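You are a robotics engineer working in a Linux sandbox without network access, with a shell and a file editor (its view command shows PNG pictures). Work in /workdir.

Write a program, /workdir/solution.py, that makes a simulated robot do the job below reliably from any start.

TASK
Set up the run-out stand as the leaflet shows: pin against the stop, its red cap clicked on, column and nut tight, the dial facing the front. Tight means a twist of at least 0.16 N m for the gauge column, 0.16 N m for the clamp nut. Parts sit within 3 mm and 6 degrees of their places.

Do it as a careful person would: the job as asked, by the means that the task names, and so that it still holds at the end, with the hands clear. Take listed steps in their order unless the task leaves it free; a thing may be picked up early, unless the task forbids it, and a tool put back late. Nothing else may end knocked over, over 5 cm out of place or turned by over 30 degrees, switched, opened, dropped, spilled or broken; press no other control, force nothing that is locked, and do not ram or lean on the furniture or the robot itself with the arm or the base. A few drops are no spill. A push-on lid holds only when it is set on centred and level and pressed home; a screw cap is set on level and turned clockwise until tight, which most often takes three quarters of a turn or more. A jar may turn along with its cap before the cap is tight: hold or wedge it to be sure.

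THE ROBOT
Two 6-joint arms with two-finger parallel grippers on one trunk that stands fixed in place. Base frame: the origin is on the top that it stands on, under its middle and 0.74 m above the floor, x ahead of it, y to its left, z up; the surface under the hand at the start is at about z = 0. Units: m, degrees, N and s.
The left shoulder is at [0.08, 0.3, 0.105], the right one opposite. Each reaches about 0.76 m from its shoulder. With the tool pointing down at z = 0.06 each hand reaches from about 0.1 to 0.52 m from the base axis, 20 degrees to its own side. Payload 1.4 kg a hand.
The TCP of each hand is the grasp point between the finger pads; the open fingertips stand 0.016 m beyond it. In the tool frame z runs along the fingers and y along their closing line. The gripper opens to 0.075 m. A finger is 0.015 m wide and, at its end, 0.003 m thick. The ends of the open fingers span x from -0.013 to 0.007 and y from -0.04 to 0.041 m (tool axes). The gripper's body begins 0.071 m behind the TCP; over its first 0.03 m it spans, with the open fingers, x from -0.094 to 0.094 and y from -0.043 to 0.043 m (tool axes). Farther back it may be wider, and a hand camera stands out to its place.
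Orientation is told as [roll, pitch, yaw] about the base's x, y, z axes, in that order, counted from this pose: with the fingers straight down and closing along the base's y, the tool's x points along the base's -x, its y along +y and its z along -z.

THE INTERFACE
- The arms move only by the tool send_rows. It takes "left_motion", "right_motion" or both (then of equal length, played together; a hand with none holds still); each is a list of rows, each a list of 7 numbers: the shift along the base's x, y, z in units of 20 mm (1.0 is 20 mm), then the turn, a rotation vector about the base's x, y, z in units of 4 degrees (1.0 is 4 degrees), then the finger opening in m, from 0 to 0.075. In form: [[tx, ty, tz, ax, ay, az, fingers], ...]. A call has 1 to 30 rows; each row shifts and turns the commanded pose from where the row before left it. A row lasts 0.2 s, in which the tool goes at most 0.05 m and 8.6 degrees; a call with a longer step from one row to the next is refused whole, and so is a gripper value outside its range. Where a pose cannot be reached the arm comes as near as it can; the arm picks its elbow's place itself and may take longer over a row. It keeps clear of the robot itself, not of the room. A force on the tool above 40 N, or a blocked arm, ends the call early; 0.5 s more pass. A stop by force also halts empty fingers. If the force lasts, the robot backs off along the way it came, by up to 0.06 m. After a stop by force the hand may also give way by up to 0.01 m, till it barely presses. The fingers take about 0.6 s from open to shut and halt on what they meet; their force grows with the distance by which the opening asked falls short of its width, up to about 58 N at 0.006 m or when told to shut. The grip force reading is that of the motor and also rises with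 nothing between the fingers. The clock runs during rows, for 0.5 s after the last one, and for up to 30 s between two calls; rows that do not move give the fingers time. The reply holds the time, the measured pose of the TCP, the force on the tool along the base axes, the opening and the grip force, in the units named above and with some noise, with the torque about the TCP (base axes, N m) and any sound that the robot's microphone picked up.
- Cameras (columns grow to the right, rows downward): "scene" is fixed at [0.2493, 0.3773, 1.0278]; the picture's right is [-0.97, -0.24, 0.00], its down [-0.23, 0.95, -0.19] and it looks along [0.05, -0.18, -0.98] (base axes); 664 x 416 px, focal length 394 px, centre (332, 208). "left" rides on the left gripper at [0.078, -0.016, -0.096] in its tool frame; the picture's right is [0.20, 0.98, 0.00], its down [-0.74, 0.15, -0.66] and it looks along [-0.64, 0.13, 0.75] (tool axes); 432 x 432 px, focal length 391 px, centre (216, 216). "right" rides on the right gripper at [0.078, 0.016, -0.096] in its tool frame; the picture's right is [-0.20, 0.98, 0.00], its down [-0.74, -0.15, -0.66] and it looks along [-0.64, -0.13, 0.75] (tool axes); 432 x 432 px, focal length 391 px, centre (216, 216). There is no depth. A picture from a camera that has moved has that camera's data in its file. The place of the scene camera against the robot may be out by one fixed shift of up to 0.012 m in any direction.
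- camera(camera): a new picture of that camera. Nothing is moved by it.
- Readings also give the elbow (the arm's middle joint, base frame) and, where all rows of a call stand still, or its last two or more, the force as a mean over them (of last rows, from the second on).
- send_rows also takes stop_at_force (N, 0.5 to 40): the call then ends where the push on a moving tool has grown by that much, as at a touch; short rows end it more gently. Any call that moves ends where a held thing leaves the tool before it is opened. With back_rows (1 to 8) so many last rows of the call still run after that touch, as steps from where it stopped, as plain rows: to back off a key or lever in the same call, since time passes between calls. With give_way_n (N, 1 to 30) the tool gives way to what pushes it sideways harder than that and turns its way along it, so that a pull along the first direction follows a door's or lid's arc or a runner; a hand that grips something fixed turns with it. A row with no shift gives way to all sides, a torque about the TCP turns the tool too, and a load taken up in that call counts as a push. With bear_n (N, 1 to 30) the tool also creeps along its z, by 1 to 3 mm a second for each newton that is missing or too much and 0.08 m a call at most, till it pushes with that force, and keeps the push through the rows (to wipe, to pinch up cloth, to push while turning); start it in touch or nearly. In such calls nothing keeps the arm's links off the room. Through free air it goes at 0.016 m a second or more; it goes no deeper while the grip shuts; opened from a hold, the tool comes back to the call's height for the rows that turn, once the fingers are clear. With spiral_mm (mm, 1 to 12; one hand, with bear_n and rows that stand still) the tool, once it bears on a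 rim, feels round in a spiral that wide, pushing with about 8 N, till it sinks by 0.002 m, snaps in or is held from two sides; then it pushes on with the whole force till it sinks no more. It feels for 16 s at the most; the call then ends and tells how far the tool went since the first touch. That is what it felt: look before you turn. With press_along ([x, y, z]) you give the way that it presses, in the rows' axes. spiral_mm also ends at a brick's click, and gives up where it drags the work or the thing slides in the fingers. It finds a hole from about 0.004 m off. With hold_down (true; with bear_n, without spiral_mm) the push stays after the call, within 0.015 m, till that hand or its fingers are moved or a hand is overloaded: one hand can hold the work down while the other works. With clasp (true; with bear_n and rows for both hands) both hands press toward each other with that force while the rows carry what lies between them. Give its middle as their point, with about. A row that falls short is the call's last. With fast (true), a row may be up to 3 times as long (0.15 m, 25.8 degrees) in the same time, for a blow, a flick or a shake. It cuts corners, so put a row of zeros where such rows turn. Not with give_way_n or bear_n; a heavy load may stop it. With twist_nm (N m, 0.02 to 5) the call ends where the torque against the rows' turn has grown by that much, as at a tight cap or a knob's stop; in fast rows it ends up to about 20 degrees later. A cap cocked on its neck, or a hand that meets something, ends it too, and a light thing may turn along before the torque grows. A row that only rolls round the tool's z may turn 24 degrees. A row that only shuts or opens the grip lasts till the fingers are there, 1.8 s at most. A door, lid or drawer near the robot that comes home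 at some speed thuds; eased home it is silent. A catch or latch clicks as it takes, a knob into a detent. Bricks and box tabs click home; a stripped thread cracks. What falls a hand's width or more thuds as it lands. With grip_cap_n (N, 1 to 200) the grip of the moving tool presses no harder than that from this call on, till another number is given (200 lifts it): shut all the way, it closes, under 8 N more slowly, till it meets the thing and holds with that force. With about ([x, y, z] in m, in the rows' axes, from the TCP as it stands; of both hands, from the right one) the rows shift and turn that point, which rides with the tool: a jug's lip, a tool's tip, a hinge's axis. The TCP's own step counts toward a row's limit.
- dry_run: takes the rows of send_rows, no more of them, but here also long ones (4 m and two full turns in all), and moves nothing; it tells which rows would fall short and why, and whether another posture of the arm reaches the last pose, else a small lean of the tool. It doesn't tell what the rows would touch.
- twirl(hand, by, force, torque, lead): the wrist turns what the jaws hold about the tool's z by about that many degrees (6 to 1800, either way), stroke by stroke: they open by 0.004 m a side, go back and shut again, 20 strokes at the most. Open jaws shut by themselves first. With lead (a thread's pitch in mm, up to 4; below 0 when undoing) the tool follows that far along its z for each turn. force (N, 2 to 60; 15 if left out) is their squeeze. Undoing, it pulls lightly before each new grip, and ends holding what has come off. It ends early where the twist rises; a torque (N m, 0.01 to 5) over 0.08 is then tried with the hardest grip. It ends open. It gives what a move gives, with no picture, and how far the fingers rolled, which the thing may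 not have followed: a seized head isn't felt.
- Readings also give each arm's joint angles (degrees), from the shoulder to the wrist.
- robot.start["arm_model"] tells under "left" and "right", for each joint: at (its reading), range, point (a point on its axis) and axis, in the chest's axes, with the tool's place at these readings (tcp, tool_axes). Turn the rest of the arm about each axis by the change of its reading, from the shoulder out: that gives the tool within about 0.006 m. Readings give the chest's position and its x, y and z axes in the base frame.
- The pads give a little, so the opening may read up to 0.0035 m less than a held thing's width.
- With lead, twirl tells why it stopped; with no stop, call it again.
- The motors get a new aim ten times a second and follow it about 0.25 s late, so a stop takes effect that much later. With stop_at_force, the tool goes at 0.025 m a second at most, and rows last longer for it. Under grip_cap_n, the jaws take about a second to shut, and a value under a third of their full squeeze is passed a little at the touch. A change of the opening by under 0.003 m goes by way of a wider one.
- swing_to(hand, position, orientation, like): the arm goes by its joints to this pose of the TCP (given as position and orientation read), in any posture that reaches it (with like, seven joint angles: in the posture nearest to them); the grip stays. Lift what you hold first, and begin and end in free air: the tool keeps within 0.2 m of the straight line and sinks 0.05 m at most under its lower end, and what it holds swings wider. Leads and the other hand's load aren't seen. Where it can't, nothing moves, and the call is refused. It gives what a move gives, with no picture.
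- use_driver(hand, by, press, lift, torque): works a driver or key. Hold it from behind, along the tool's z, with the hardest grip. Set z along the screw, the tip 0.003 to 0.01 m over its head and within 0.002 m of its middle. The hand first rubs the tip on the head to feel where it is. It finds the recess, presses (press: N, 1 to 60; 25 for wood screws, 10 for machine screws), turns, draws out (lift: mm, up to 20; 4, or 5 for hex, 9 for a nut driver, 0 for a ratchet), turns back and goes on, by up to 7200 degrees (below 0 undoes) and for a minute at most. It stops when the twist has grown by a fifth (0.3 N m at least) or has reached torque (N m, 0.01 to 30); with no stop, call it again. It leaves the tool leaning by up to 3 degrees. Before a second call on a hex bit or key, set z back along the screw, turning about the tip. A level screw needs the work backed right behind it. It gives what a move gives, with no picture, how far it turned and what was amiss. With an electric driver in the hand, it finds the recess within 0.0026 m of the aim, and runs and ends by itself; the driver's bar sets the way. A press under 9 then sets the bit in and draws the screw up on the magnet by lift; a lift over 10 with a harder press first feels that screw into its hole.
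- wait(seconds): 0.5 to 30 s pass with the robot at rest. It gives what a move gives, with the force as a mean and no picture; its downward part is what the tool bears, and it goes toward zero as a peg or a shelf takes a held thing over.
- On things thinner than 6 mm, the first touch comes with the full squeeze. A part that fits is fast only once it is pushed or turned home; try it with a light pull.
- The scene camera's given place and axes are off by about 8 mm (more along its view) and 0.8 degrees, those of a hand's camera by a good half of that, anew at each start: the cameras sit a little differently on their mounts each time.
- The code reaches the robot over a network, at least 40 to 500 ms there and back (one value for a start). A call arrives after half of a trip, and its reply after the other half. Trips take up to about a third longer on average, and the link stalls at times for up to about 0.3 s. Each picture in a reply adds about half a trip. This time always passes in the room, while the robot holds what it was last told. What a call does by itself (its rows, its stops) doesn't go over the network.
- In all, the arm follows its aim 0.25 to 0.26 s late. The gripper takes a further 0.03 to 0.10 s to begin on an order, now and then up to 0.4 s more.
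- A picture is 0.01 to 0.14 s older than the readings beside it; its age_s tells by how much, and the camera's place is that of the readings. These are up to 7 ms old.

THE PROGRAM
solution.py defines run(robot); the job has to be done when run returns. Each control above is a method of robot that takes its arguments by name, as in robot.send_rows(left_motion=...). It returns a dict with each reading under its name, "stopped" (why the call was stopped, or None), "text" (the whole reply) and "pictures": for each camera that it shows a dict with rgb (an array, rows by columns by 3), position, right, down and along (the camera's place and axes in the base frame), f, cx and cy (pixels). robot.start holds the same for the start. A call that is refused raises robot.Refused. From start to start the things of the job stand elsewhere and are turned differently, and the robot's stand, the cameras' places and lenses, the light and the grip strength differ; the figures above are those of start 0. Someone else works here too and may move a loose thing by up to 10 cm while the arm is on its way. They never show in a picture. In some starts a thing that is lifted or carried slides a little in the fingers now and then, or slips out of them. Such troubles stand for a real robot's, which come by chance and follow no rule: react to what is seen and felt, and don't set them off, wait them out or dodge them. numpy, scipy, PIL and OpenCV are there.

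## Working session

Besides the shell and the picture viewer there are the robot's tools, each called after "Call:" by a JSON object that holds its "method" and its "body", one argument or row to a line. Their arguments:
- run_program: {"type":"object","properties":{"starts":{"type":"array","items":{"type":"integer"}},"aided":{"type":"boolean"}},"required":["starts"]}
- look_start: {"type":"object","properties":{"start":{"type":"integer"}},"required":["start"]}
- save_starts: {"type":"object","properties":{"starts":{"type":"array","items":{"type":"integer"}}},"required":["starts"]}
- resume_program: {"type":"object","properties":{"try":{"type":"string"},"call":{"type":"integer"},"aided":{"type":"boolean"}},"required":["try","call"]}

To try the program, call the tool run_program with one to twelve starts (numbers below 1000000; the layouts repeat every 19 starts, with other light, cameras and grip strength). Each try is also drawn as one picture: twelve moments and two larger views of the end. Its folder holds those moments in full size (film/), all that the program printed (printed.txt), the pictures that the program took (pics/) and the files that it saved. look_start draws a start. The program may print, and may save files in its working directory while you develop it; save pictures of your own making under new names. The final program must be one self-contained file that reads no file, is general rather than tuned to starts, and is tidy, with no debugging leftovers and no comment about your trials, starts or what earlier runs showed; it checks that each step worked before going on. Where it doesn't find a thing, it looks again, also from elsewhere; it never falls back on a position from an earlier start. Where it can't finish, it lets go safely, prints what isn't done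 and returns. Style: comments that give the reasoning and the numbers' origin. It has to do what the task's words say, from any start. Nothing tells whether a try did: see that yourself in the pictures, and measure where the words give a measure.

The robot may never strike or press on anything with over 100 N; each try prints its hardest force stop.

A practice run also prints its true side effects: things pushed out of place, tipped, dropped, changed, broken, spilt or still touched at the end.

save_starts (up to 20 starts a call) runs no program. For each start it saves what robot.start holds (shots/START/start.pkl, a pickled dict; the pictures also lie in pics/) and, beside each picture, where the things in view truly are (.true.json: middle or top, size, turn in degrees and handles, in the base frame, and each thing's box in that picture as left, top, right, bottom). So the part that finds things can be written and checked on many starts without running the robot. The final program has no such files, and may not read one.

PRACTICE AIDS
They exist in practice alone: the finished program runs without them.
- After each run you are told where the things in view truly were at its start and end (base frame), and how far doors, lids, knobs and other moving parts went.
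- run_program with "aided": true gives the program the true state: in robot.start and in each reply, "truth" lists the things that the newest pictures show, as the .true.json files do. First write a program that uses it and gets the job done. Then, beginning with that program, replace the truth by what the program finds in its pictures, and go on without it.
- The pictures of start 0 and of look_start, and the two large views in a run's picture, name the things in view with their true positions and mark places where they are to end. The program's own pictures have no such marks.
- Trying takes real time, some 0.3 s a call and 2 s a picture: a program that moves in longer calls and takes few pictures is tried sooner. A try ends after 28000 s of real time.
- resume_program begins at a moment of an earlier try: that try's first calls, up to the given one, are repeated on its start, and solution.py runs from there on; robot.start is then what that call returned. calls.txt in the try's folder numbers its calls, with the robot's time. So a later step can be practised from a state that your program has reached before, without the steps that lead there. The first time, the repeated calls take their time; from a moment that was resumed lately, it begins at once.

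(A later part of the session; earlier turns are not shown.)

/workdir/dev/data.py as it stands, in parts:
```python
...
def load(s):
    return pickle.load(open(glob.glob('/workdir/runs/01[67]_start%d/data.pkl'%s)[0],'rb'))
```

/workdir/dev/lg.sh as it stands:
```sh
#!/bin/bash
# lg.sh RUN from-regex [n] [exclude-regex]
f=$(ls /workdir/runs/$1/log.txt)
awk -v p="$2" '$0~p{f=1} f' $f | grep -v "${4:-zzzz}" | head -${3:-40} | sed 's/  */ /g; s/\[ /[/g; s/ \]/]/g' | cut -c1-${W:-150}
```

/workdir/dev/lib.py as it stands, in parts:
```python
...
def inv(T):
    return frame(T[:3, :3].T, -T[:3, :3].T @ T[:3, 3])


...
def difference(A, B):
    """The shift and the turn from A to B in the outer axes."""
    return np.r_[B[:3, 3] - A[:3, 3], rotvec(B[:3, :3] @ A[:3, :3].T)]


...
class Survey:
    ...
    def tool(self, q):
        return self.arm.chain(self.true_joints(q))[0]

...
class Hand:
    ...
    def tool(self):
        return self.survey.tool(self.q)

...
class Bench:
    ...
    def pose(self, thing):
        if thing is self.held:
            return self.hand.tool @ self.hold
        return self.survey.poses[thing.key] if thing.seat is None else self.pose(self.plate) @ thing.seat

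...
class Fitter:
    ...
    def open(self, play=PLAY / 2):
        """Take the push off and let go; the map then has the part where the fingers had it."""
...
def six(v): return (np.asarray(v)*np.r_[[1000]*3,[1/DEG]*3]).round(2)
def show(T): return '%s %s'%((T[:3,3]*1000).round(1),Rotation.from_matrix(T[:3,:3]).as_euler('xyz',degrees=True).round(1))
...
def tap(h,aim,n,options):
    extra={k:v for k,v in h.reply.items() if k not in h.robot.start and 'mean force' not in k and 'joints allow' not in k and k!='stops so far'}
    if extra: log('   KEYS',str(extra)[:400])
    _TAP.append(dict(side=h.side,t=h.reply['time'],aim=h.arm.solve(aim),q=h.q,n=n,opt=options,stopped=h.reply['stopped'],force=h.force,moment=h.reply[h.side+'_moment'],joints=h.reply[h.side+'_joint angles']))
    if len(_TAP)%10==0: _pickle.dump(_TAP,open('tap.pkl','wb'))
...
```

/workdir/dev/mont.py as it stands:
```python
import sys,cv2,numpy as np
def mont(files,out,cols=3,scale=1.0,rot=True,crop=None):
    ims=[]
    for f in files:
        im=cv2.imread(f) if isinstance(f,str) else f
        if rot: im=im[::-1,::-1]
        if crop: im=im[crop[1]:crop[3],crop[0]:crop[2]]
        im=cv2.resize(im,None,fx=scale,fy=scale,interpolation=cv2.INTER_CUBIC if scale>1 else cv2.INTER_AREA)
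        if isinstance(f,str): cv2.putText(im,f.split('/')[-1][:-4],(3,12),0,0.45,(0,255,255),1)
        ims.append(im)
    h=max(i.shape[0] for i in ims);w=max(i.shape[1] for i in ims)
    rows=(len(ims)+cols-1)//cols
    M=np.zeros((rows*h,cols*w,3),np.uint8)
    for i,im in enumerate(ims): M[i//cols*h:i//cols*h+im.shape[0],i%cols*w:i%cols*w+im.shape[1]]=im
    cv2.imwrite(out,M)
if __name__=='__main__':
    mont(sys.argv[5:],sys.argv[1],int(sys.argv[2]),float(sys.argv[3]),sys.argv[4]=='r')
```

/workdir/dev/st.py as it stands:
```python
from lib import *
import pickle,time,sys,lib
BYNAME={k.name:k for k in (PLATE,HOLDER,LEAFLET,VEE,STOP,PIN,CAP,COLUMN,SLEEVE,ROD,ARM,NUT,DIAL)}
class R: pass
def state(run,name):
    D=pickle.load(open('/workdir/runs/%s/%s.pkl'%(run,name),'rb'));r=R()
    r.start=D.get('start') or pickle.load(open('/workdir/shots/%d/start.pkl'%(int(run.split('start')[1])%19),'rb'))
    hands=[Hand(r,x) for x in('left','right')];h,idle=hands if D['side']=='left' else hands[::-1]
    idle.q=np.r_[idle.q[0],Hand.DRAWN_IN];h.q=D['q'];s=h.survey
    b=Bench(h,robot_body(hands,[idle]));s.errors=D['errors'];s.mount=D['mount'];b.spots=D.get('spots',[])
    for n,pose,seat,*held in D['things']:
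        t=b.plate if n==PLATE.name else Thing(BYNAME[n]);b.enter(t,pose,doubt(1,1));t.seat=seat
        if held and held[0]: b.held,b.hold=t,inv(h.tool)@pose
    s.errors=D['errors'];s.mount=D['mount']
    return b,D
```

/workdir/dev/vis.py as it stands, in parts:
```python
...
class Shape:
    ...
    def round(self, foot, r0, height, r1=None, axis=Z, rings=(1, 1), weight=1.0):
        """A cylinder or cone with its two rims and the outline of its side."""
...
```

View /workdir/tmp/m.png

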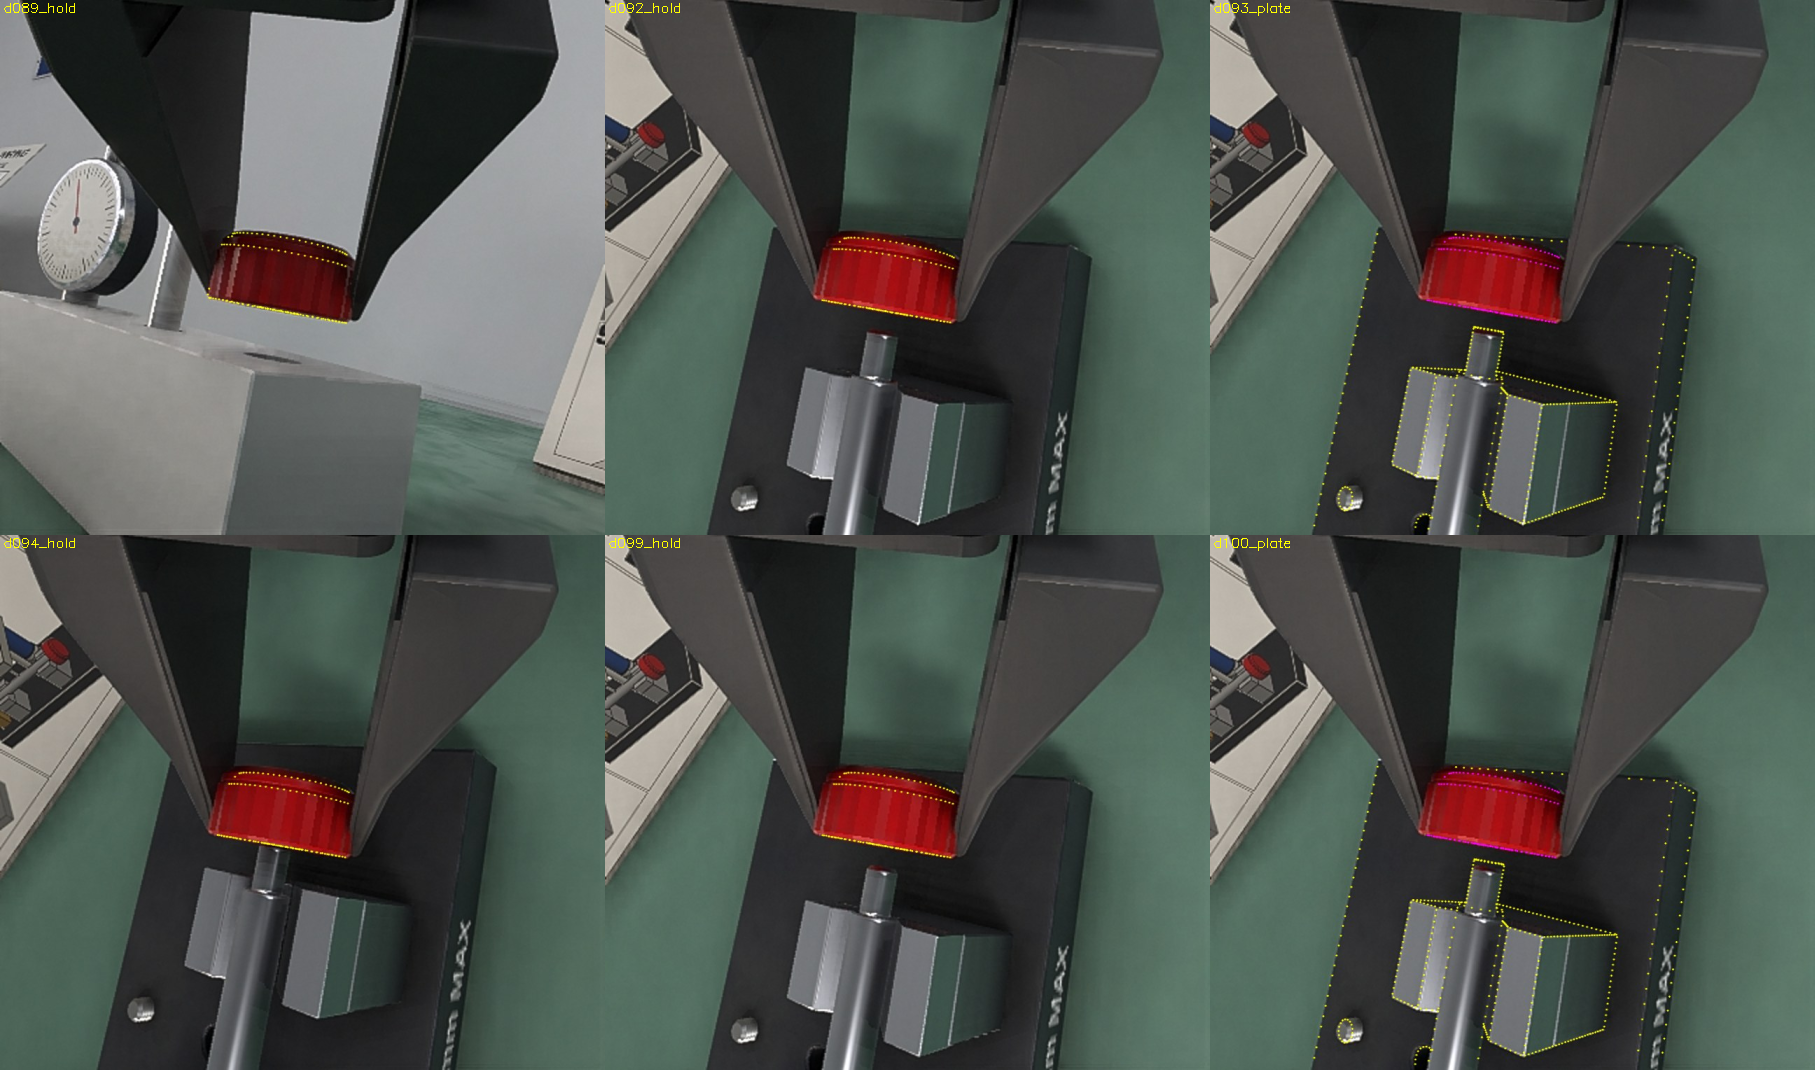

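```bash
cd /workdir && for r in 024_start{1,4,5,13,14,15,16} 022_start{2,3,6,7,8,10,11}; do echo "== $r"; W=130 dev/lg.sh $r 'STEP 4' 400 | awk '/STEP 5/{exit} {print}' > tmp/l.txt; n=$(grep -n "insert red" tmp/l.txt | head -1 | cut -d: -f1); head -$n tmp/l.txt | grep "pick red" | tail -1; head -$n tmp/l.txt | grep "hold score" | tail -1; head -$n tmp/l.txt | grep "slide" | tail -2;  grep "insert red" tmp/l.txt; done 2>&1 | cut -c1-130
```

```text
== 024_start1
[1047] pick red cap [-6.9 0. 16.8] [180. 50. 180.] [-56. -38. 142. 33. 37. 33.]
[1108] hold score 0.75 len 59 [-0.58 -0.07 -0.2 0.44 -1.86 -0.47] tilt 88.7 z 59.9 [(91, 65)] 89
[1105] slide push 25 short 4.1 [-0.3 0.3 -1.7] [0.6 -0.2 -0.7] [-12.7 -14.2 -0.8]
[1108] slide push 30 short 3.1 [-0.4 0.3 -1.3] [0.7 -0.2 -0.7] [-16. -15.1 0.]
[1108] insert red cap 0 short 3.4 False
[1147] insert red cap 1 short 3.0 False
[1184] insert red cap 2 short -3.7 True
== 024_start4
[928] pick red cap [-5.8 0. 17.9] [180. 40. 180.] [-73. -15. 127. 27. 11. 13.]
[981] hold score 0.82 len 69 [0.12 -0.03 -0.13 -0.16 -0.12 0.13] tilt 89.8 z 61.6 [(90, 58)] 103
[1011] slide push 10 short -3.0 [-0.6 0.4 0.] [0.1 0.2 -0.2] [-9.1 -5.3 2.4]
[1014] slide push 10 short -4.2 [-0.8 0.7 0.2] [0.1 0.2 -0.3] [-15.1 -10.2 4.1]
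[1014] insert red cap 0 short -4.2 True
== 024_start5
[1334] pick red cap [-6.9 0. 16.8] [180. 50. 180.] [-73. -26. 131. 56. -45. -63.]
[1369] hold score 0.78 len 55 [-0.94 -0.1 -0.73 0.29 0.87 -0.29] tilt 90.2 z 60.1 [(90, 59)] 102
[1396] slide push 10 short -2.9 [-0.4 0.6 -0.3] [0. 0.1 -0.3] [-8.7 -5.6 2.8]
[1399] slide push 15 short -4.2 [-0.5 0.8 0.2] [0.2 0.3 -0.3] [-10.4 -4.8 2.5]
[1399] insert red cap 0 short -4.2 True
== 024_start13
[1032] pick red cap [-5.8 0. 17.9] [180. 40. 180.] [-58. -31. 136. 37. -0. 3.]
[1066] hold score 0.77 len 61 [0.32 -0.02 0.01 -0.25 -0.51 0.2] tilt 88.9 z 61.8 [(91, 61)] 87
[1094] slide push 10 short -4.1 [0.7 -0.5 -0.3] [0.5 0.4 0.] [-5.7 -7. -0.7]
[1097] slide push 15 short -5.4 [0.9 -0.7 -0.] [0.4 0.3 -0.2] [-8.8 -8.9 1.8]
[1097] insert red cap 0 short -5.4 True
== 024_start14
[1104] pick red cap [-8.9 0. 12.6] [180. 80. 180.] [-69. 16. 87. 81. -10. 50.]
[1132] hold score 0.73 len 83 [-0.89 -0.13 -1.62 0.03 -0.52 0.2] tilt 89.9 z 59.3 [(91, 61)] 96
[1160] slide push 20 short 3.7 [0.9 1.4 -1.2] [-0.2 0.3 -0.5] [7.9 -7.3 3.3]
[1163] slide push 20 short -5.3 [0.6 0.9 -0.3] [-0.9 -1.6 -0.5] [7.4 -8.1 1.9]
[1163] insert red cap 0 short -5.3 True
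== 024_start15
[1161] pick red cap [-7.8 0. 15.5] [180. 60. 180.] [62. -34. 143. 9. 1. 1.]
[1199] hold score 0.82 len 82 [0.2 -0.2 -0.63 -0.05 0.25 0.25] tilt 89.9 z 59.3 [(89, 61)] 110
[1225] slide push 10 short -4.5 [0.6 0.6 -1.4] [-0. 0.5 -0.3] [6.1 -7.1 1.1]
[1227] slide push 15 short -6.3 [1.1 1. -0.6] [-0.1 0.6 -0.5] [7.9 -10.8 1.]
[1227] insert red cap 0 short -6.3 True
== 024_start16
[1727] pick red cap [-6.9 0. 16.8] [180. 50. 180.] [-70. -15. 123. 67. -51. -84.]
[1769] hold score 0.81 len 44 [0.2 0.36 -0.93 -0.31 0.05 0.15] tilt 91.0 z 60.0 [(93, 60)] 177
[1798] slide push 10 short -1.4 [0.6 -0.5 0.5] [0.2 0. -0.2] [-2.9 -4. -1.1]
[1801] slide push 15 short -3.5 [0.6 -0.6 0.4] [0.1 0.6 -0.2] [-4.6 -7.1 0.6]
[1801] insert red cap 0 short -3.5 True
== 022_start2
[907] pick red cap [-6.9 0. 16.8] [180. 50. 180.] [-136. -43. 142. 64. -48. -66.]
[950] hold score 0.78 len 58 [0.11 -0.09 0.02 -0.06 0.06 0.11] tilt 89.2 z 61.2 [(89, 59)] 98
[974] slide push 10 short -3.4 [1.2 -0.5 0.2] [0.2 0.2 -0.2] [-5.1 -6.4 1.]
[976] slide push 15 short -5.6 [0.8 -0.3 0.5] [-0. 0.3 -0.2] [-6.9 -13. 3.9]
[976] insert red cap 0 short -5.6 True
== 022_start3
[1215] pick red cap [-5.8 0. 17.9] [180. 40. 180.] [-68. -7. 121. 26. -4. -5.]
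[1258] hold score 0.81 len 60 [-0.11 0.02 -0.06 -0.01 0.91 -0.] tilt 89.8 z 58.6 [(90, 55)] 119
[1256] slide push 30 short -0.4 [0.2 -0.2 -2.1] [0.9 -0.2 -0.8] [-19.5 -21.4 4.6]
[1257] slide push 30 short -1.0 [0.2 -0.2 -2.3] [0.8 -0.1 -0.7] [-17. -22.2 4.]
[1258] insert red cap 0 short -1.0 False
[1295] insert red cap 1 short -9.2 False
[1320] insert red cap 2 short -8.4 False
[1341] insert red cap 3 short -12.6 False
[1481] insert red cap 0 short -12.7 False
== 022_start6
[888] pick red cap [-5.8 0. 17.9] [180. 40. 180.] [-72. -22. 131. 32. 13. 12.]
[920] hold score 0.67 len 62 [0.08 -0.15 -0.02 0.24 0.06 -0.16] tilt 89.7 z 61.7 [(91, 61)] 85
[943] slide push 10 short -2.0 [0.4 -0.4 0.2] [0.3 0.1 -0.3] [-4.3 -4.6 0.]
[945] slide push 15 short -4.0 [-0.9 0.9 -0.5] [-0. -0. -0.3] [-6.2 -8.5 0.2]
[945] insert red cap 0 short -4.0 True
== 022_start7
[932] pick red cap [-5.2 0. 18.4] [180. 35. 180.] [-80. -1. 112. 35. -3. -4.]
[958] hold score 0.72 len 62 [0.08 -0.01 -0.18 0.27 0.38 -0.19] tilt 89.8 z 61.0 [(90, 61)] 83
[983] slide push 10 short -4.5 [0. -0.1 -0.9] [0.2 -0. -0.2] [-9.2 -6.6 -1.2]
[985] slide push 15 short -6.3 [-0.3 0.4 -0.3] [0.4 -0. -0.3] [-15.9 -9.9 -0.4]
[985] insert red cap 0 short -6.3 True
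== 022_start8
[921] pick red cap [6.9 0. 16.8] [180. -50. 180.] [-25. 24. 91. 61. -49. 96.]
[965] hold score 0.71 len 81 [1.08 0.2 1.18 0.03 -0.3 0.15] tilt 90.2 z 58.5 [(91, 60)] 89
[980] slide push 15 short -3.1 [0.3 -1.1 -0.4] [0.2 -0. -0.3] [-6.5 -1.6 0.9]
[982] slide push 20 short -4.9 [0.5 -1.7 0.8] [0.3 0.4 -0.] [-9.7 -3.8 0.2]
[982] insert red cap 0 short -4.9 True
== 022_start10
[1280] pick red cap [-7.8 0. 15.5] [180. 60. 180.] [51. -27. 139. 9. 4. 4.]
[1304] hold score 0.77 len 79 [0.08 -0.05 -0.09 0.09 -0.02 -0.12] tilt 93.7 z 59.1 [(94, 59)] 100
[1319] slide push 10 short -5.7 [0.6 0.2 -0.5] [0.4 0.4 -0.4] [3.8 -9.6 2.2]
[1321] slide push 10 short -6.9 [0.3 0.1 -0.4] [0.2 0.3 -0.2] [4.6 -9.3 4.2]
[1321] insert red cap 0 short -6.9 True
== 022_start11
[881] pick red cap [-7.8 0. 15.5] [180. 60. 180.] [19. -10. 127. 5. 28. 18.]
[918] hold score 0.85 len 80 [0.15 0.41 -0.79 -0.25 -1.21 0.06] tilt 89.9 z 61.2 [(91, 61)] 95
[938] slide push 15 short -3.9 [0.9 -0.3 -0.7] [0.2 -0.1 -0.4] [-4.9 -8.1 1.1]
[940] slide push 20 short -5.4 [0.3 -0.1 -0.3] [-0.3 0. -0.2] [-5.7 -14.8 3.5]
[940] insert red cap 0 short -5.4 True
```

```bash
cd /workdir && python dev/mont.py tmp/m.png 3 0.7 6 runs/024_start12/d{099,100,101,104,105,106}_*.jpg; W=150 dev/lg.sh 024_start12 'STEP 4' 100 'tempered|sight base|slide level' | tail -n 28
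```

```text
[1346] hold score 0.68 len 39 [0.42 0.03 0.75 -0.17 0.69 0.26] tilt 86.5 z 56.6 [(87, 57)] 106
[1346] insert red cap 1 short -11.5 False
[1354] hold score 0.74 len 84 [0.71 0.19 -0. -0.24 0.39 0.26] tilt 87.3 z 60.2 [(89, 58)] 107
[1354] plate score 0.64 len 323 [0.83 0.33 0.45 0.52 -0.36 -0.25] 108
[1354] tempered [0.57 0.26 0.19 0.38 -0.17 -0.11]
[1354] miss [2.11 3.78 1.44 1.23 -1.54 0.83]
[1358] hold score 0.74 len 84 [0.73 0.22 -0. -0.2 0.42 0.17] tilt 89.4 z 61.0 [(91, 59)] 109
[1359] plate score 0.66 len 356 [0.25 0.6 0.59 0.58 -0.39 -0.21] 110
[1359] tempered [0.02 0.5 0.42 0.42 -0.2 -0.11]
[1359] miss [0.51 0.58 0.64 -0.31 -0.12 -0.]
[1367] slide level 15.4 short 16.3 [0.3 -0.2 -0.1] [0.1 0. -0.1] [0.4 -0.9 -0.3]
[1369] slide level 13.4 short 14.7 [0.3 -0.3 -0.6] [-0. 0.1 -0.3] [-0.2 -2.3 -0.4]
[1370] slide level 11.4 short 12.2 [-0.1 0.1 -0.1] [0.1 0.1 -0.4] [0.3 -1.2 0.4]
[1371] slide level 9.4 short 10.6 [0.4 -0.4 0.1] [0.2 0. -0.4] [-0.1 -1.6 -0.6]
[1373] slide level 7.4 short 8.4 [-0.1 0.1 -0.1] [0.3 0.2 -0.4] [0.4 -1.8 0.6]
[1374] slide level 5.4 short 6.0 [-0. -0. -0.4] [0.3 0.2 -0.4] [0.1 -1.1 -0.6]
[1375] slide level 3.4 short 3.8 [0.3 -0.2 -0.8] [0.3 0.2 -0.4] [-0.7 -1.3 -0.4]
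[1377] slide level 1.4 short 1.2 [-0. -0. -1.] [0.3 0.2 -0.4] [-0.8 -1.3 -0.2]
[1378] slide level -0.6 short -0.4 [-0.6 0.5 -1.2] [0.3 0.2 -0.3] [-0.4 -1.6 -0.4]
[1380] slide level -2.6 short -2.5 [-0.7 0.5 -1.] [0.1 0. -0.4] [0. -1.4 0.3]
[1382] slide push 5 short -3.7 [-0.8 0.6 -0.6] [-0.1 0.2 -0.4] [-1.4 -1.1 -0.8]
[1384] slide push 5 short -4.0 [-0.8 0.6 -0.5] [-0.1 0.2 -0.4] [-2.7 -3.4 0.7]
[1387] slide push 10 short -4.5 [-0.3 0.2 -1.] [0.3 -0.1 -0.6] [-6.4 -3.3 0.5]
[1390] slide push 15 short -5.6 [-0.4 0.3 -1.1] [0.3 -0.2 -0.8] [-8.7 -6.9 1.9]
[1392] slide push 15 short -6.0 [-0.7 0.5 -1.1] [0.8 -0.1 -0.7] [-12. -9.1 4.3]
[1395] slide push 20 short -7.1 [-0.7 0.6 -1.2] [0.6 -0.4 -0.9] [-15. -10.1 3.2]
[1397] slide push 20 short -7.4 [-0.7 0.5 -1.3] [0.6 -0.4 -1.] [-15.4 -10.7 4.4]
[1400] slide push 25 short -8.0 [-0.8 0.7 -2.6] [0.6 -0.4 -0.9] [-15.1 -14.1 6.5]
```

View /workdir/tmp/m.png

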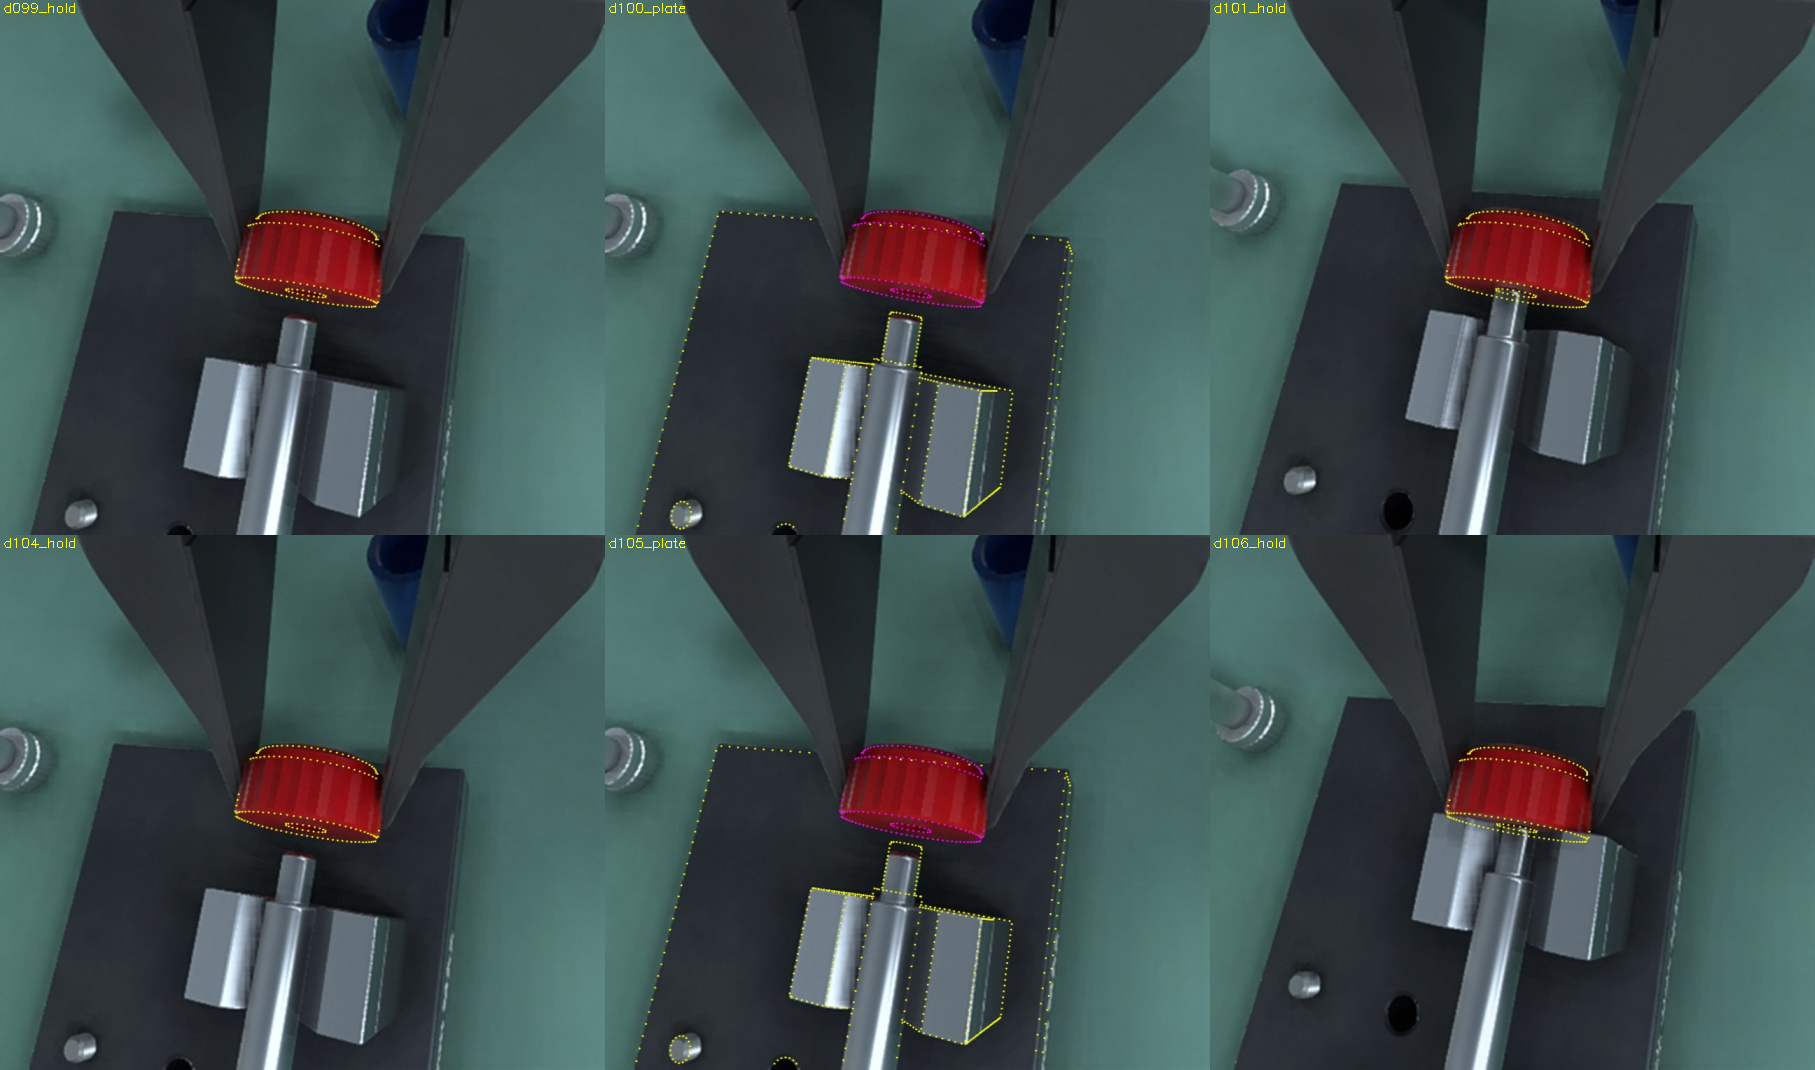

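```bash
cd /workdir && W=130 dev/lg.sh 024_start1 'STEP 4' 60 'slide|tempered|plate score' | grep -n "hold\|pick\|insert" | head -12; echo; for s in 4 5 14 15 16 1 13; do echo "== $s"; W=150 dev/lg.sh 024_start$s 'STEP 10' 400 | grep "located\|insert" | cut -c1-140; done
```

```text
3:[1047] pick red cap [-6.9 0. 16.8] [180. 50. 180.] [-56. -38. 142. 33. 37. 33.]
6:[1058] hold score 0.58 len 58 [-0.54 0.28 -0.64 0.09 -2.09 -0.27] tilt 3.1 z 24.8 [(1, 23)] 84
7:[1071] hold score 0.77 len 59 [-0.61 -0.08 -0.2 0.36 -1.72 -0.36] tilt 89.7 z 57.4 [(93, 62)] 85
11:[1078] hold score 0.76 len 59 [-0.63 -0.1 -0.19 0.33 -1.79 -0.32] tilt 89.4 z 62.2 [(92, 67)] 87
28:[1108] hold score 0.75 len 59 [-0.58 -0.07 -0.2 0.44 -1.86 -0.47] tilt 88.7 z 59.9 [(91, 65)] 89
29:[1108] insert red cap 0 short 3.4 False
30:[1115] hold score 0.77 len 59 [-0.53 -0.06 -0.19 0.42 -1.76 -0.45] tilt 89.7 z 63.0 [(93, 68)] 90
34:[1120] hold score 0.76 len 59 [-0.53 -0.06 -0.2 0.42 -1.8 -0.45] tilt 89.4 z 60.9 [(92, 66)] 92
51:[1147] hold score 0.75 len 59 [-0.51 -0.05 -0.19 0.5 -1.83 -0.55] tilt 88.7 z 59.8 [(91, 65)] 94
52:[1147] insert red cap 1 short 3.0 False
53:[1154] hold score 0.82 len 64 [3.14 0.09 -7.15 -0.16 -0.99 0.13] SLID tilt 90.3 z 69.5 [(92, 67)] 95
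57:[1159] hold score 0.80 len 64 [0.13 -0.04 -0.07 0.06 0.18 -0.07] tilt 89.7 z 61.2 [(91, 59)] 97

== 4
[2028] located gauge arm 2 [-1.44 0.41 1.08 -1.7 0.54 -2.33] TRUE [-2.1 -0.5 -0.6]/-3/2
[2102] insert dial gauge 0 short -1.0 False
[2135] located dial gauge 2 [-2.65 -0.51 -0.51 -0.05 0.25 0.89] TRUE [-3.5 -0.8 0.2]/0/1
[2147] located gauge arm 2 [-1.25 -0.18 -0.03 -0.16 0.51 -2.02] TRUE [-2.1 -0.5 -0.6]/-2/2
[2186] located dial gauge 2 [-2.51 -0.09 -0.54 1.04 0.2 0.42] TRUE [-3.5 -0.8 0.2]/0/2
[2198] located gauge arm 2 [-1.18 0.15 -0.1 0.43 -0.51 -1.88] TRUE [-2.1 -0.5 -0.6]/-2/2
[2243] located dial gauge 2 [-1.71 -0.13 -0.66 0.41 -0.53 0.51] TRUE [-3.5 -0.8 0.2]/0/1
[2256] located gauge arm 2 [-0.89 -0.06 0.02 -0.57 0.39 -1.29] TRUE [-1.3 0.1 -0.6]/-2/2
[2294] located dial gauge 2 [-1.12 -0.4 -0.49 0.57 0.21 -0.16] TRUE [-2.1 -0.9 0.2]/-1/1
== 5
[2564] located gauge arm 2 [-1.87 0.2 1.08 -1.37 -1.21 -3.38] TRUE [-2.6 -1.3 -0.5]/-4/2
[2642] insert dial gauge 0 short 0.8 False
[2681] located dial gauge 2 [3.24 -0.72 -0.06 -0.47 -0.05 -1.04] TRUE [3.7 -0.9 0.3]/-1/1
[2695] located gauge arm 2 [1.84 -0.11 0.22 -0.23 0.64 3.26] TRUE [1.6 -0.4 -0.5]/3/2
[2751] located dial gauge 2 [4.17 -0.36 0.13 1.05 -1.79 -0.52] TRUE [2.4 -1.2 0.3]/-1/3
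[2764] located gauge arm 2 [1.44 0.08 0.05 0.03 -0.01 2.59] TRUE [1.6 -0.4 -0.5]/3/2
[2815] located dial gauge 2 [-0.41 0.45 -0.18 1.82 0.42 -1.26] TRUE [1. -1.5 0.3]/-2/3
== 14
[2168] located gauge arm 2 [-0.31 0.21 1.2 -1.4 -0.18 -0.51] TRUE [-0.9 0.2 -0.5]/-1/2
[2269] insert dial gauge 0 short -1.7 False
[2297] located dial gauge 2 [1.8 0.02 -1.02 1.07 0.36 -0.5] TRUE [1.3 -0.4 0.3]/0/2
[2307] located gauge arm 2 [0.91 0.08 -0.25 -0.39 -0.11 1.07] TRUE [0.5 -0.1 -0.5]/1/2
[2348] located dial gauge 2 [0.57 -0.25 -1. 0.13 1.92 -0.19] TRUE [2.1 0.2 0.3]/0/2
[2358] located gauge arm 2 [0.6 -0.02 -0.01 -0.02 -0.17 1.1] TRUE [0.5 -0.1 -0.5]/1/2
[2401] located dial gauge 2 [0.43 -0.16 -0.9 0.41 0.03 0.07] TRUE [-0.1 -0.1 0.3]/1/1
== 15
[2357] located gauge arm 2 [-0.52 0.31 0.93 -1.07 -0.04 -1.3] TRUE [-1. -0.2 -0.5]/-1/2
[2418] insert dial gauge 0 short -1.5 False
[2443] located dial gauge 2 [-2.05 -0.56 -0.19 0.52 -0.05 -0.32] TRUE [-2.5 -0.4 0.3]/0/1
[2454] located gauge arm 2 [-1.03 -0.06 0.11 -0.4 -0.1 -1.35] TRUE [-1.8 0.5 -0.5]/-2/2
[2493] located dial gauge 2 [0.14 -0.5 -0.29 0.5 -0.28 -0.23] TRUE [0.4 -0.3 0.3]/0/1
== 16
[2718] located gauge arm 2 [-1.09 0.14 1.09 -1.8 0.05 -2.1] TRUE [-2. -0.1 -0.6]/-3/2
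[2791] insert dial gauge 0 short -0.9 False
[2817] located dial gauge 2 [-0.61 -0.31 -0.16 0.51 -0.06 1.54] TRUE [-1.3 -0.9 0.2]/2/1
== 1
[2232] located gauge arm 2 [-0.42 0.19 1.23 -1.41 0.32 -0.45] TRUE [-0.4 -0.1 -0.5]/-1/2
[2301] insert dial gauge 0 short -1.4 False
[2321] located dial gauge 2 [-0.63 -0.11 -1.12 -0.44 0.87 0.01] TRUE [0.4 0.4 0.3]/-1/2
== 13
[2189] located gauge arm 2 [-2.45 0.46 1.22 -1.53 -0.5 -4.28] TRUE [-2.5 0.3 -0.6]/-5/2
[2281] insert dial gauge 0 short 1.5 False
[2311] located dial gauge 2 [-1.19 -0.78 -0.76 -0.8 0.7 0.79] TRUE [-0.9 0.9 0.2]/1/1
```

```bash
cd /workdir && W=150 dev/lg.sh 024_start16 'STEP 3' 70 'slide level|tempered|plate score|sight base' | cut -c1-150 | head -60; ls runs/024_start9/pics | head -30 | tr '\n' ' '
```

```text
[794] STEP 3 test pin t=295
[795] plan test pin direct 1.8
[800] pick test pin [5.4 0. 78.5] [180. -65. 180.] [28. 26. 95. 57. 64. -95.]
[801] sight holder score 0.85 len 118 [0.74 0.91 -0.59 0.08 -0. -0.03] 77
[802] sight test pin score 0.79 len 83 [-0.2 -0.55 -0.39 -0.07 0.05 0.03] 78
[808] gripped 0.0111 52.0 [0.29 -0.3 1.36 0.05 -0.21 0.21]
[812] hold score 0.40 len 86 [1.15 0.25 -0.49 0.13 -0.02 0.44] tilt 1.4 z 130.9 [(0, 108)] 79
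[827] hold score 0.51 len 87 [-0.74 0.03 -0.82 0.23 -0.01 0.53] tilt 89.8 z 80.6 [(89, 80)] 80
[828] plate score 0.77 len 270 [0.57 -0.42 -0.93 -0.05 0.3 -0.15] 81
[828] tempered [0.69 -0.41 -0.91 -0.05 0.16 -0.13]
[828] miss [-2.96 -1.98 -10.86 -0.43 -0.28 0.12]
[839] hold score 0.45 len 86 [1.27 0.02 0.97 0.34 -0.68 0.75] tilt 90.6 z 68.6 [(95, 74)] 82
[840] plate score 0.76 len 264 [2.28 -0.95 -2.89 -0.12 -0.51 0.1] 83
[840] tempered [2.18 -1.05 -2.88 -0.25 -0.4 0.06]
[840] miss [-3.2 2.85 -2.45 -0.68 1.39 0.21]
[850] hold score 0.48 len 94 [-1.08 0.04 -0.89 -0.42 -1.99 -0.9] tilt 89.9 z 72.0 [(94, 75)] 84
[851] plate score 0.80 len 275 [1.89 -1.3 -2.69 -0.27 -0.34 0.08] 85
[851] tempered [1.85 -1.33 -2.67 -0.31 -0.3 0.05]
[851] miss [-0.77 -1.1 -4.56 -0.06 0.86 -1.65]
[862] hold score 0.58 len 82 [1.21 0.13 -0.65 -0.23 -7.11 -0.41] SLID tilt 94.4 z 67.0 [(98, 71)] 86
[862] plate score 0.78 len 281 [1.82 -1.27 -2.75 -0.43 -0.36 -0.] 87
[862] tempered [1.91 -1.27 -2.63 -0.41 -0.33 -0.01]
[862] miss [1.57 1.31 -5.38 -3.59 3.74 -1.67]
[873] hold score 0.63 len 77 [0.77 0.07 0.74 -0.05 -5.32 -0.07] SLID tilt 94.2 z 67.7 [(97, 72)] 88
[873] plate score 0.79 len 314 [2. -0.72 -1.97 -0.22 -0.23 -0.03] 89
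[873] tempered [1.96 -0.73 -1.97 -0.23 -0.23 -0.03]
[873] miss [0.7 -0.02 -5.1 -3.42 3.43 -2.06]
[886] slide level 9.6 short 11.5 [2. -1.9 -0.] [0.2 0.4 0.5] [-1. 2. 6.8]
[888] slide level 7.6 short 10.5 [1.8 -2.2 -0.] [0.2 0.4 0.5] [-2.2 2.8 9.7]
[890] slide push 5 short 10.1 [1.3 -1.5 -0.] [0.2 0.2 0.2] [0.1 0.3 4.2]
[892] slide push 10 short 8.2 [-1.1 -2.3 0.] [-0.2 -0.3 0.4] [0.1 3. 8.3]
[894] slide push 10 short 7.4 [-0.2 -2.9 0.] [0.4 0. 0.9] [-3.4 5.4 15.5]
[896] slide push 15 short 5.7 [-1.1 -2.6 0.] [0.3 -0.3 0.9] [-7.7 6.4 21.9]
[898] slide push 15 short 3.3 [-2.3 -3.1 0.] [0.4 -0.6 1.] [-7.8 10.2 26.6]
[899] slide push 15 short 2.4 [-2.2 -3.4 0.] [0.3 -0.3 1.] [-8.4 9.5 27.6]
[900] hold score 0.64 len 65 [0.73 0.07 -1.33 0.14 -3.99 0.75] SLID tilt 92.8 z 62.0 [(98, 70)] 90
[900] insert test pin 0 short 8.6 False
[905] hold score 0.55 len 69 [1.06 0.07 0.78 -0.07 -1.88 -0.36] tilt 93.9 z 70.7 [(96, 73)] 91
[906] plate score 0.82 len 323 [-0.41 -0.43 -0.18 -0.11 0.22 0.42] 92
[906] tempered [-0.32 -0.34 -0.25 -0.07 0.11 0.34]
[906] miss [9.27 1.5 -5.68 -3.53 2.35 -1.77]
[915] hold score 0.71 len 62 [2.16 -0.19 2.86 -0.05 -2.12 -0.7] tilt 89.8 z 68.7 [(98, 73)] 93
[915] plate score 0.78 len 348 [0.48 0.46 -0.01 -0.01 0.25 0.07] 94
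[915] tempered [0.53 0.49 -0.09 0.01 0.13 0.05]
[915] miss [0.33 0.78 1.74 -0.16 0.01 -0.49]
[919] hold score 0.65 len 64 [2.4 -0.21 3.09 -0.06 -1.73 -0.79] tilt 89.4 z 70.1 [(98, 74)] 95
[920] plate score 0.79 len 351 [-0.39 -0.13 0.06 -0.04 0.3 0.28] 96
[920] tempered [-0.31 -0.07 -0.02 -0.01 0.17 0.23]
[920] miss [0.07 2.13 1.01 0.25 -0.19 0.45]
[926] hold score 0.64 len 76 [-1.1 -0.02 1.23 -0.12 -8.35 -0.89] SLID tilt 95.2 z 71.7 [(98, 74)] 97
[926] plate score 0.81 len 333 [-0.74 -0.38 -0. -0.07 0.35 0.38] 98
[926] tempered [-0.59 -0.32 -0.06 -0.04 0.19 0.32]
[926] miss [2.77 -6.58 -8.08 -3.96 3.72 -3.46]
[937] hold score 0.74 len 70 [0.85 0.14 0.75 -0.04 0.13 -0.48] tilt 89.7 z 70.7 [(96, 73)] 99
[938] plate score 0.80 len 342 [0.49 -0.35 -0.38 -0.19 0.18 0.19] 100
[938] tempered [0.54 -0.28 -0.46 -0.14 0.06 0.15]
[938] miss [-1.86 0.41 -0.33 0.28 0.3 -0.14]
[950] slide level 9.3 short 10.6 [1.4 -1.3 -0.] [0.4 0.4 0.3] [-0.4 0.7 3.3]
[952] slide level 7.3 short 8.6 [2.2 -1.6 -0.] [0.5 0.5 0.4] [-2.2 2.6 9.7]
[953] slide level 5.3 short 8.3 [1.7 -2. -0.] [0.4 0.7 0.4] [-3.9 5.3 13.5]
000_left.json 000_left.png 000_right.json 000_right.png 000_scene.json 000_scene.png 004_scene.json 004_scene.png 007_left.json 007_left.png 009_left.json 009_left.png 011_left.json 011_left.png 015_left.json 015_left.png 018_left.json 018_left.png 022_left.json 022_left.png 025_left.json 025_left.png 029_left.json 029_left.png 032_left.json 032_left.png 036_left.json 036_left.png 039_left.json 039_left.png 
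```

```bash
cd /workdir/dev && cat > t26.py <<'EOF'
from st import *
run=sys.argv[1];t0,t1=map(float,sys.argv[2:4])
b,D=state(run,'state_10_0');P=b.pose(b.plate);h=b.hand
for r in pickle.load(open('/workdir/runs/%s/tap.pkl'%run,'rb')):
    if t0<r['t']<t1:
        T=inv(P)@b.survey.tool(r['q']);A=inv(P)@b.survey.tool(r['aim'])
        if T[2,3]<0.16 and abs(T[0,3])<0.02 and abs(T[1,3]+0.033)<0.02: print('%.0f n=%d'%(r['t'],r['n']),show(T),'aim-',six(difference(T,A)).round(1),'F',(P[:3,:3].T@r['force']).round(1))
EOF
grep "STEP 10\|pick dial\|gripped" ../runs/024_start4/log.txt | tail -12 | cut -c1-150; python t26.py 024_start4 1040 1140 | sed 's/  */ /g' | cut -c1-150
```

```text
[2011] STEP 10 dial gauge  t=988
[2034]  pick dial gauge [ 0.  -2.  72.5] [-180.   30.  -90.] [15. 34. 50. 71. 19. 37.]
[2043]   gripped 0.0555 53.1 [-0.84  0.87  1.43  0.25  0.04 -0.01]
[2135] STEP 10 dial gauge the dial gauge does not sit right t=1068
[2152]  pick dial gauge [ 0.  -2.  72.5] [-180.   30.  -90.] [-22. -26. 100.  74.   8.  13.]
[2162]   gripped 0.0555 52.9 [ 0.47 -1.06  1.33 -0.03 -0.06  0.05]
[2186] STEP 10 dial gauge the dial gauge does not sit right t=1113
[2203]  pick dial gauge [ 0.  -2.  72.5] [-180.   30.  -90.] [-22. -27. 101.  73.   9.  14.]
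[2214]   gripped 0.0553 53.5 [ 0.26  0.02  0.43  0.   -0.01  0.  ]
[2243] STEP 10 dial gauge the dial gauge does not sit right t=1161
[2261]  pick dial gauge [ 0.  -2.  72.5] [-180.   30.  -90.] [-21. -26. 101.  73.   9.  14.]
[2272]   gripped 0.0555 52.7 [-0.17  1.15  2.06  0.22  0.19 -0.38]
1043 n=2 [ -4.4 -36.5 155.9] [-179.1 29.5 -88.5] aim- [-0.2 3.1 1. 1.3 0.2 -0.6] F [-0.9 -0. -0.7]
1044 n=3 [ -4. -36.7 150.7] [-179.2 29.8 -88.7] aim- [-1. 3.2 1.1 1. 0.3 -0.4] F [-0.5 1.1 0.1]
1045 n=2 [ -4.2 -36.5 145.9] [-179.2 29.7 -88.6] aim- [-1.5 2.9 0.8 1. 0.5 -0.3] F [ 0.3 0.5 -0.2]
1046 n=2 [ -4.6 -36.5 141. ] [-179.2 29.8 -88.6] aim- [-1.3 2.8 0.7 0.8 0.6 -0.3] F [-0. 0.5 0. ]
1047 n=1 [ -4.1 -36.6 138.7] [-179.4 30. -88.8] aim- [-2.5 2.7 1. 0.6 0.6 -0. ] F [ 0.3 1.4 -0.1]
1048 n=1 [ -4.5 -36.4 136.3] [-179.3 29.7 -88.6] aim- [-2. 2.7 0.6 0.7 0.6 -0.2] F [ 0. 0.1 -0.5]
1048 n=1 [ -4.4 -36.4 135.6] [-179.3 29.6 -88.7] aim- [-1.8 2.8 -0.6 0.9 0.6 -0.3] F [ 0.2 -2. 4.8]
1049 n=1 [ -2.8 -36.3 135.7] [179.9 29.9 -89.2] aim- [-0.5 2.4 0.8 0.5 -0.3 0.8] F [-1. 1.1 2.2]
1050 n=1 [ -3. -35.9 135.6] [-179.8 29.7 -88.8] aim- [ 3.2 0.3 0.6 0.2 -1.2 0.3] F [ 0.1 -3.1 2.2]
1051 n=1 [ -1.5 -36.2 135.7] [179.9 29.8 -89.3] aim- [ 2.1 -0. 0.3 0.4 -0.9 0.2] F [-1.3 0.2 1.5]
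1052 n=1 [ -2.5 -36.2 135.8] [-180. 29.8 -88.9] aim- [ 3.2 -0.3 0.1 -0. -1.6 0.4] F [ 0.1 -1.1 -1.3]
1052 n=1 [ -2.8 -36.2 135.8] [-179.4 29.8 -88.4] aim- [ 4.1 -0.2 0.4 -0. -1.4 0.1] F [-0.4 -0.4 -0.7]
1053 n=1 [ -3. -36.3 135.7] [-179.3 29.8 -88.3] aim- [ 2.9 -0. 0.7 0.1 -1.3 0.4] F [-0.5 -1.4 -1.1]
1054 n=2 [ -1.1 -36. 135.7] [-178.5 29.9 -87.8] aim- [ 1. -0.3 0.8 0. -0.6 0.3] F [ 0.5 -0.3 -0.5]
1089 n=5 [ -2.6 -41.7 145.7] [180. 30.4 -89.5] aim- [ 0.2 3.8 0.3 0.5 -0.2 -0.1] F [ 0.3 -0.2 1.9]
1090 n=1 [ -2. -38.2 141.9] [180. 30.4 -89.7] aim- [-1.5 2.6 -1.4 0.4 -0. 0.7] F [-0. -1.4 1.6]
1090 n=1 [ -2.9 -37.7 141.3] [180. 30.4 -89.4] aim- [-1.2 3.1 0.6 0.2 -0.1 0.2] F [ 1. -0.4 0.5]
1091 n=1 [ -2.9 -37.3 140.6] [180. 30.3 -89.5] aim- [-1.3 2.7 0.5 0.2 -0.1 0.4] F [ 0.1 -0.7 -0.6]
1092 n=1 [ -2.9 -37.1 140.8] [180. 30.3 -89.5] aim- [-1.4 2.6 0.9 0.3 0. 0.3] F [ 0.2 -0.1 -0.3]
1093 n=1 [ -3.6 -37.1 140.7] [-179.9 30.3 -89.3] aim- [-1.1 2.5 1.3 0.4 0.1 0.2] F [ 0.7 0.1 -1. ]
1094 n=2 [ -3.9 -35.9 136.2] [179.8 30.7 -89.5] aim- [-1.6 1.5 0.8 0.4 0.2 0.5] F [-0. 0.2 1.1]
1096 n=2 [ -4.4 -35.6 136.2] [179.8 31.1 -89.3] aim- [-1.1 1.2 0.8 -0. 0.2 0.3] F [0.5 0. 3.3]
1096 n=1 [ -3.7 -35.5 136. ] [179.9 31.1 -89.7] aim- [ 2.2 2.3 0.5 0.3 -0.3 -0.9] F [-0. -1.7 3.2]
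1097 n=1 [ -2.4 -35.3 136.4] [179.7 31.1 -90.2] aim- [ 1. 1.6 -0. 0.4 -0.3 -0.4] F [-1.7 0.1 4.1]
1098 n=1 [ -2.4 -35.3 136.4] [179.7 31.1 -90.2] aim- [ 0.9 1.6 0.3 0.3 -0.1 -0.3] F [-0.2 -0.2 4.3]
1099 n=1 [ -2.3 -35.2 136.4] [179.7 31.1 -90.2] aim- [ 1.1 1.4 0.4 0.3 -0.1 -0.2] F [-0.7 -1.2 4.7]
1100 n=1 [ -2.3 -35.1 136.5] [179.6 31.2 -90.3] aim- [ 0.5 1.3 0.1 0.2 -0.2 -0.2] F [-0.1 -0.8 1.3]
1101 n=2 [ -1.3 -34.7 136.4] [179.6 31.2 -90.5] aim- [-0.4 0.9 0.2 0.2 -0.2 0. ] F [-0.2 0.1 1. ]
1134 n=5 [ -3.7 -43.3 145.2] [179.8 31.5 -89.8] aim- [-1.3 3.7 0.2 0.3 0.2 0.7] F [-0.7 0.2 0.1]
1135 n=1 [ -4.3 -39.8 140.8] [179.7 31.7 -89.8] aim- [-0.6 2.8 -0.6 0.1 0.1 0.7] F [-0.7 0.4 0.7]
1136 n=1 [ -2.7 -38.5 139.5] [179.6 31.6 -90.1] aim- [-1.3 2.4 1.7 0.1 -0. 0.4] F [-0.6 -1.9 0.9]
1137 n=1 [ -3.3 -38.6 139.8] [179.6 31.7 -90. ] aim- [-0.6 2.2 1.3 0.2 0. 0.3] F [-1.1 0.6 0.7]
1138 n=1 [ -2.7 -38.1 140. ] [179.6 31.7 -90.1] aim- [-1.1 1.9 2. 0.3 0. 0.3] F [-0.5 -0.7 -1. ]
1138 n=1 [ -3.6 -37.3 141.3] [179.6 32. -90.1] aim- [-0.3 1.1 1.3 0.2 -0. 0.3] F [-0.4 -0.9 -0.7]
1140 n=3 [ -4. -38. 136.8] [179.8 31.7 -89.6] aim- [ 0.6 2.4 0.1 0.3 -0.3 0.5] F [ 0.2 0.3 -0.1]
```

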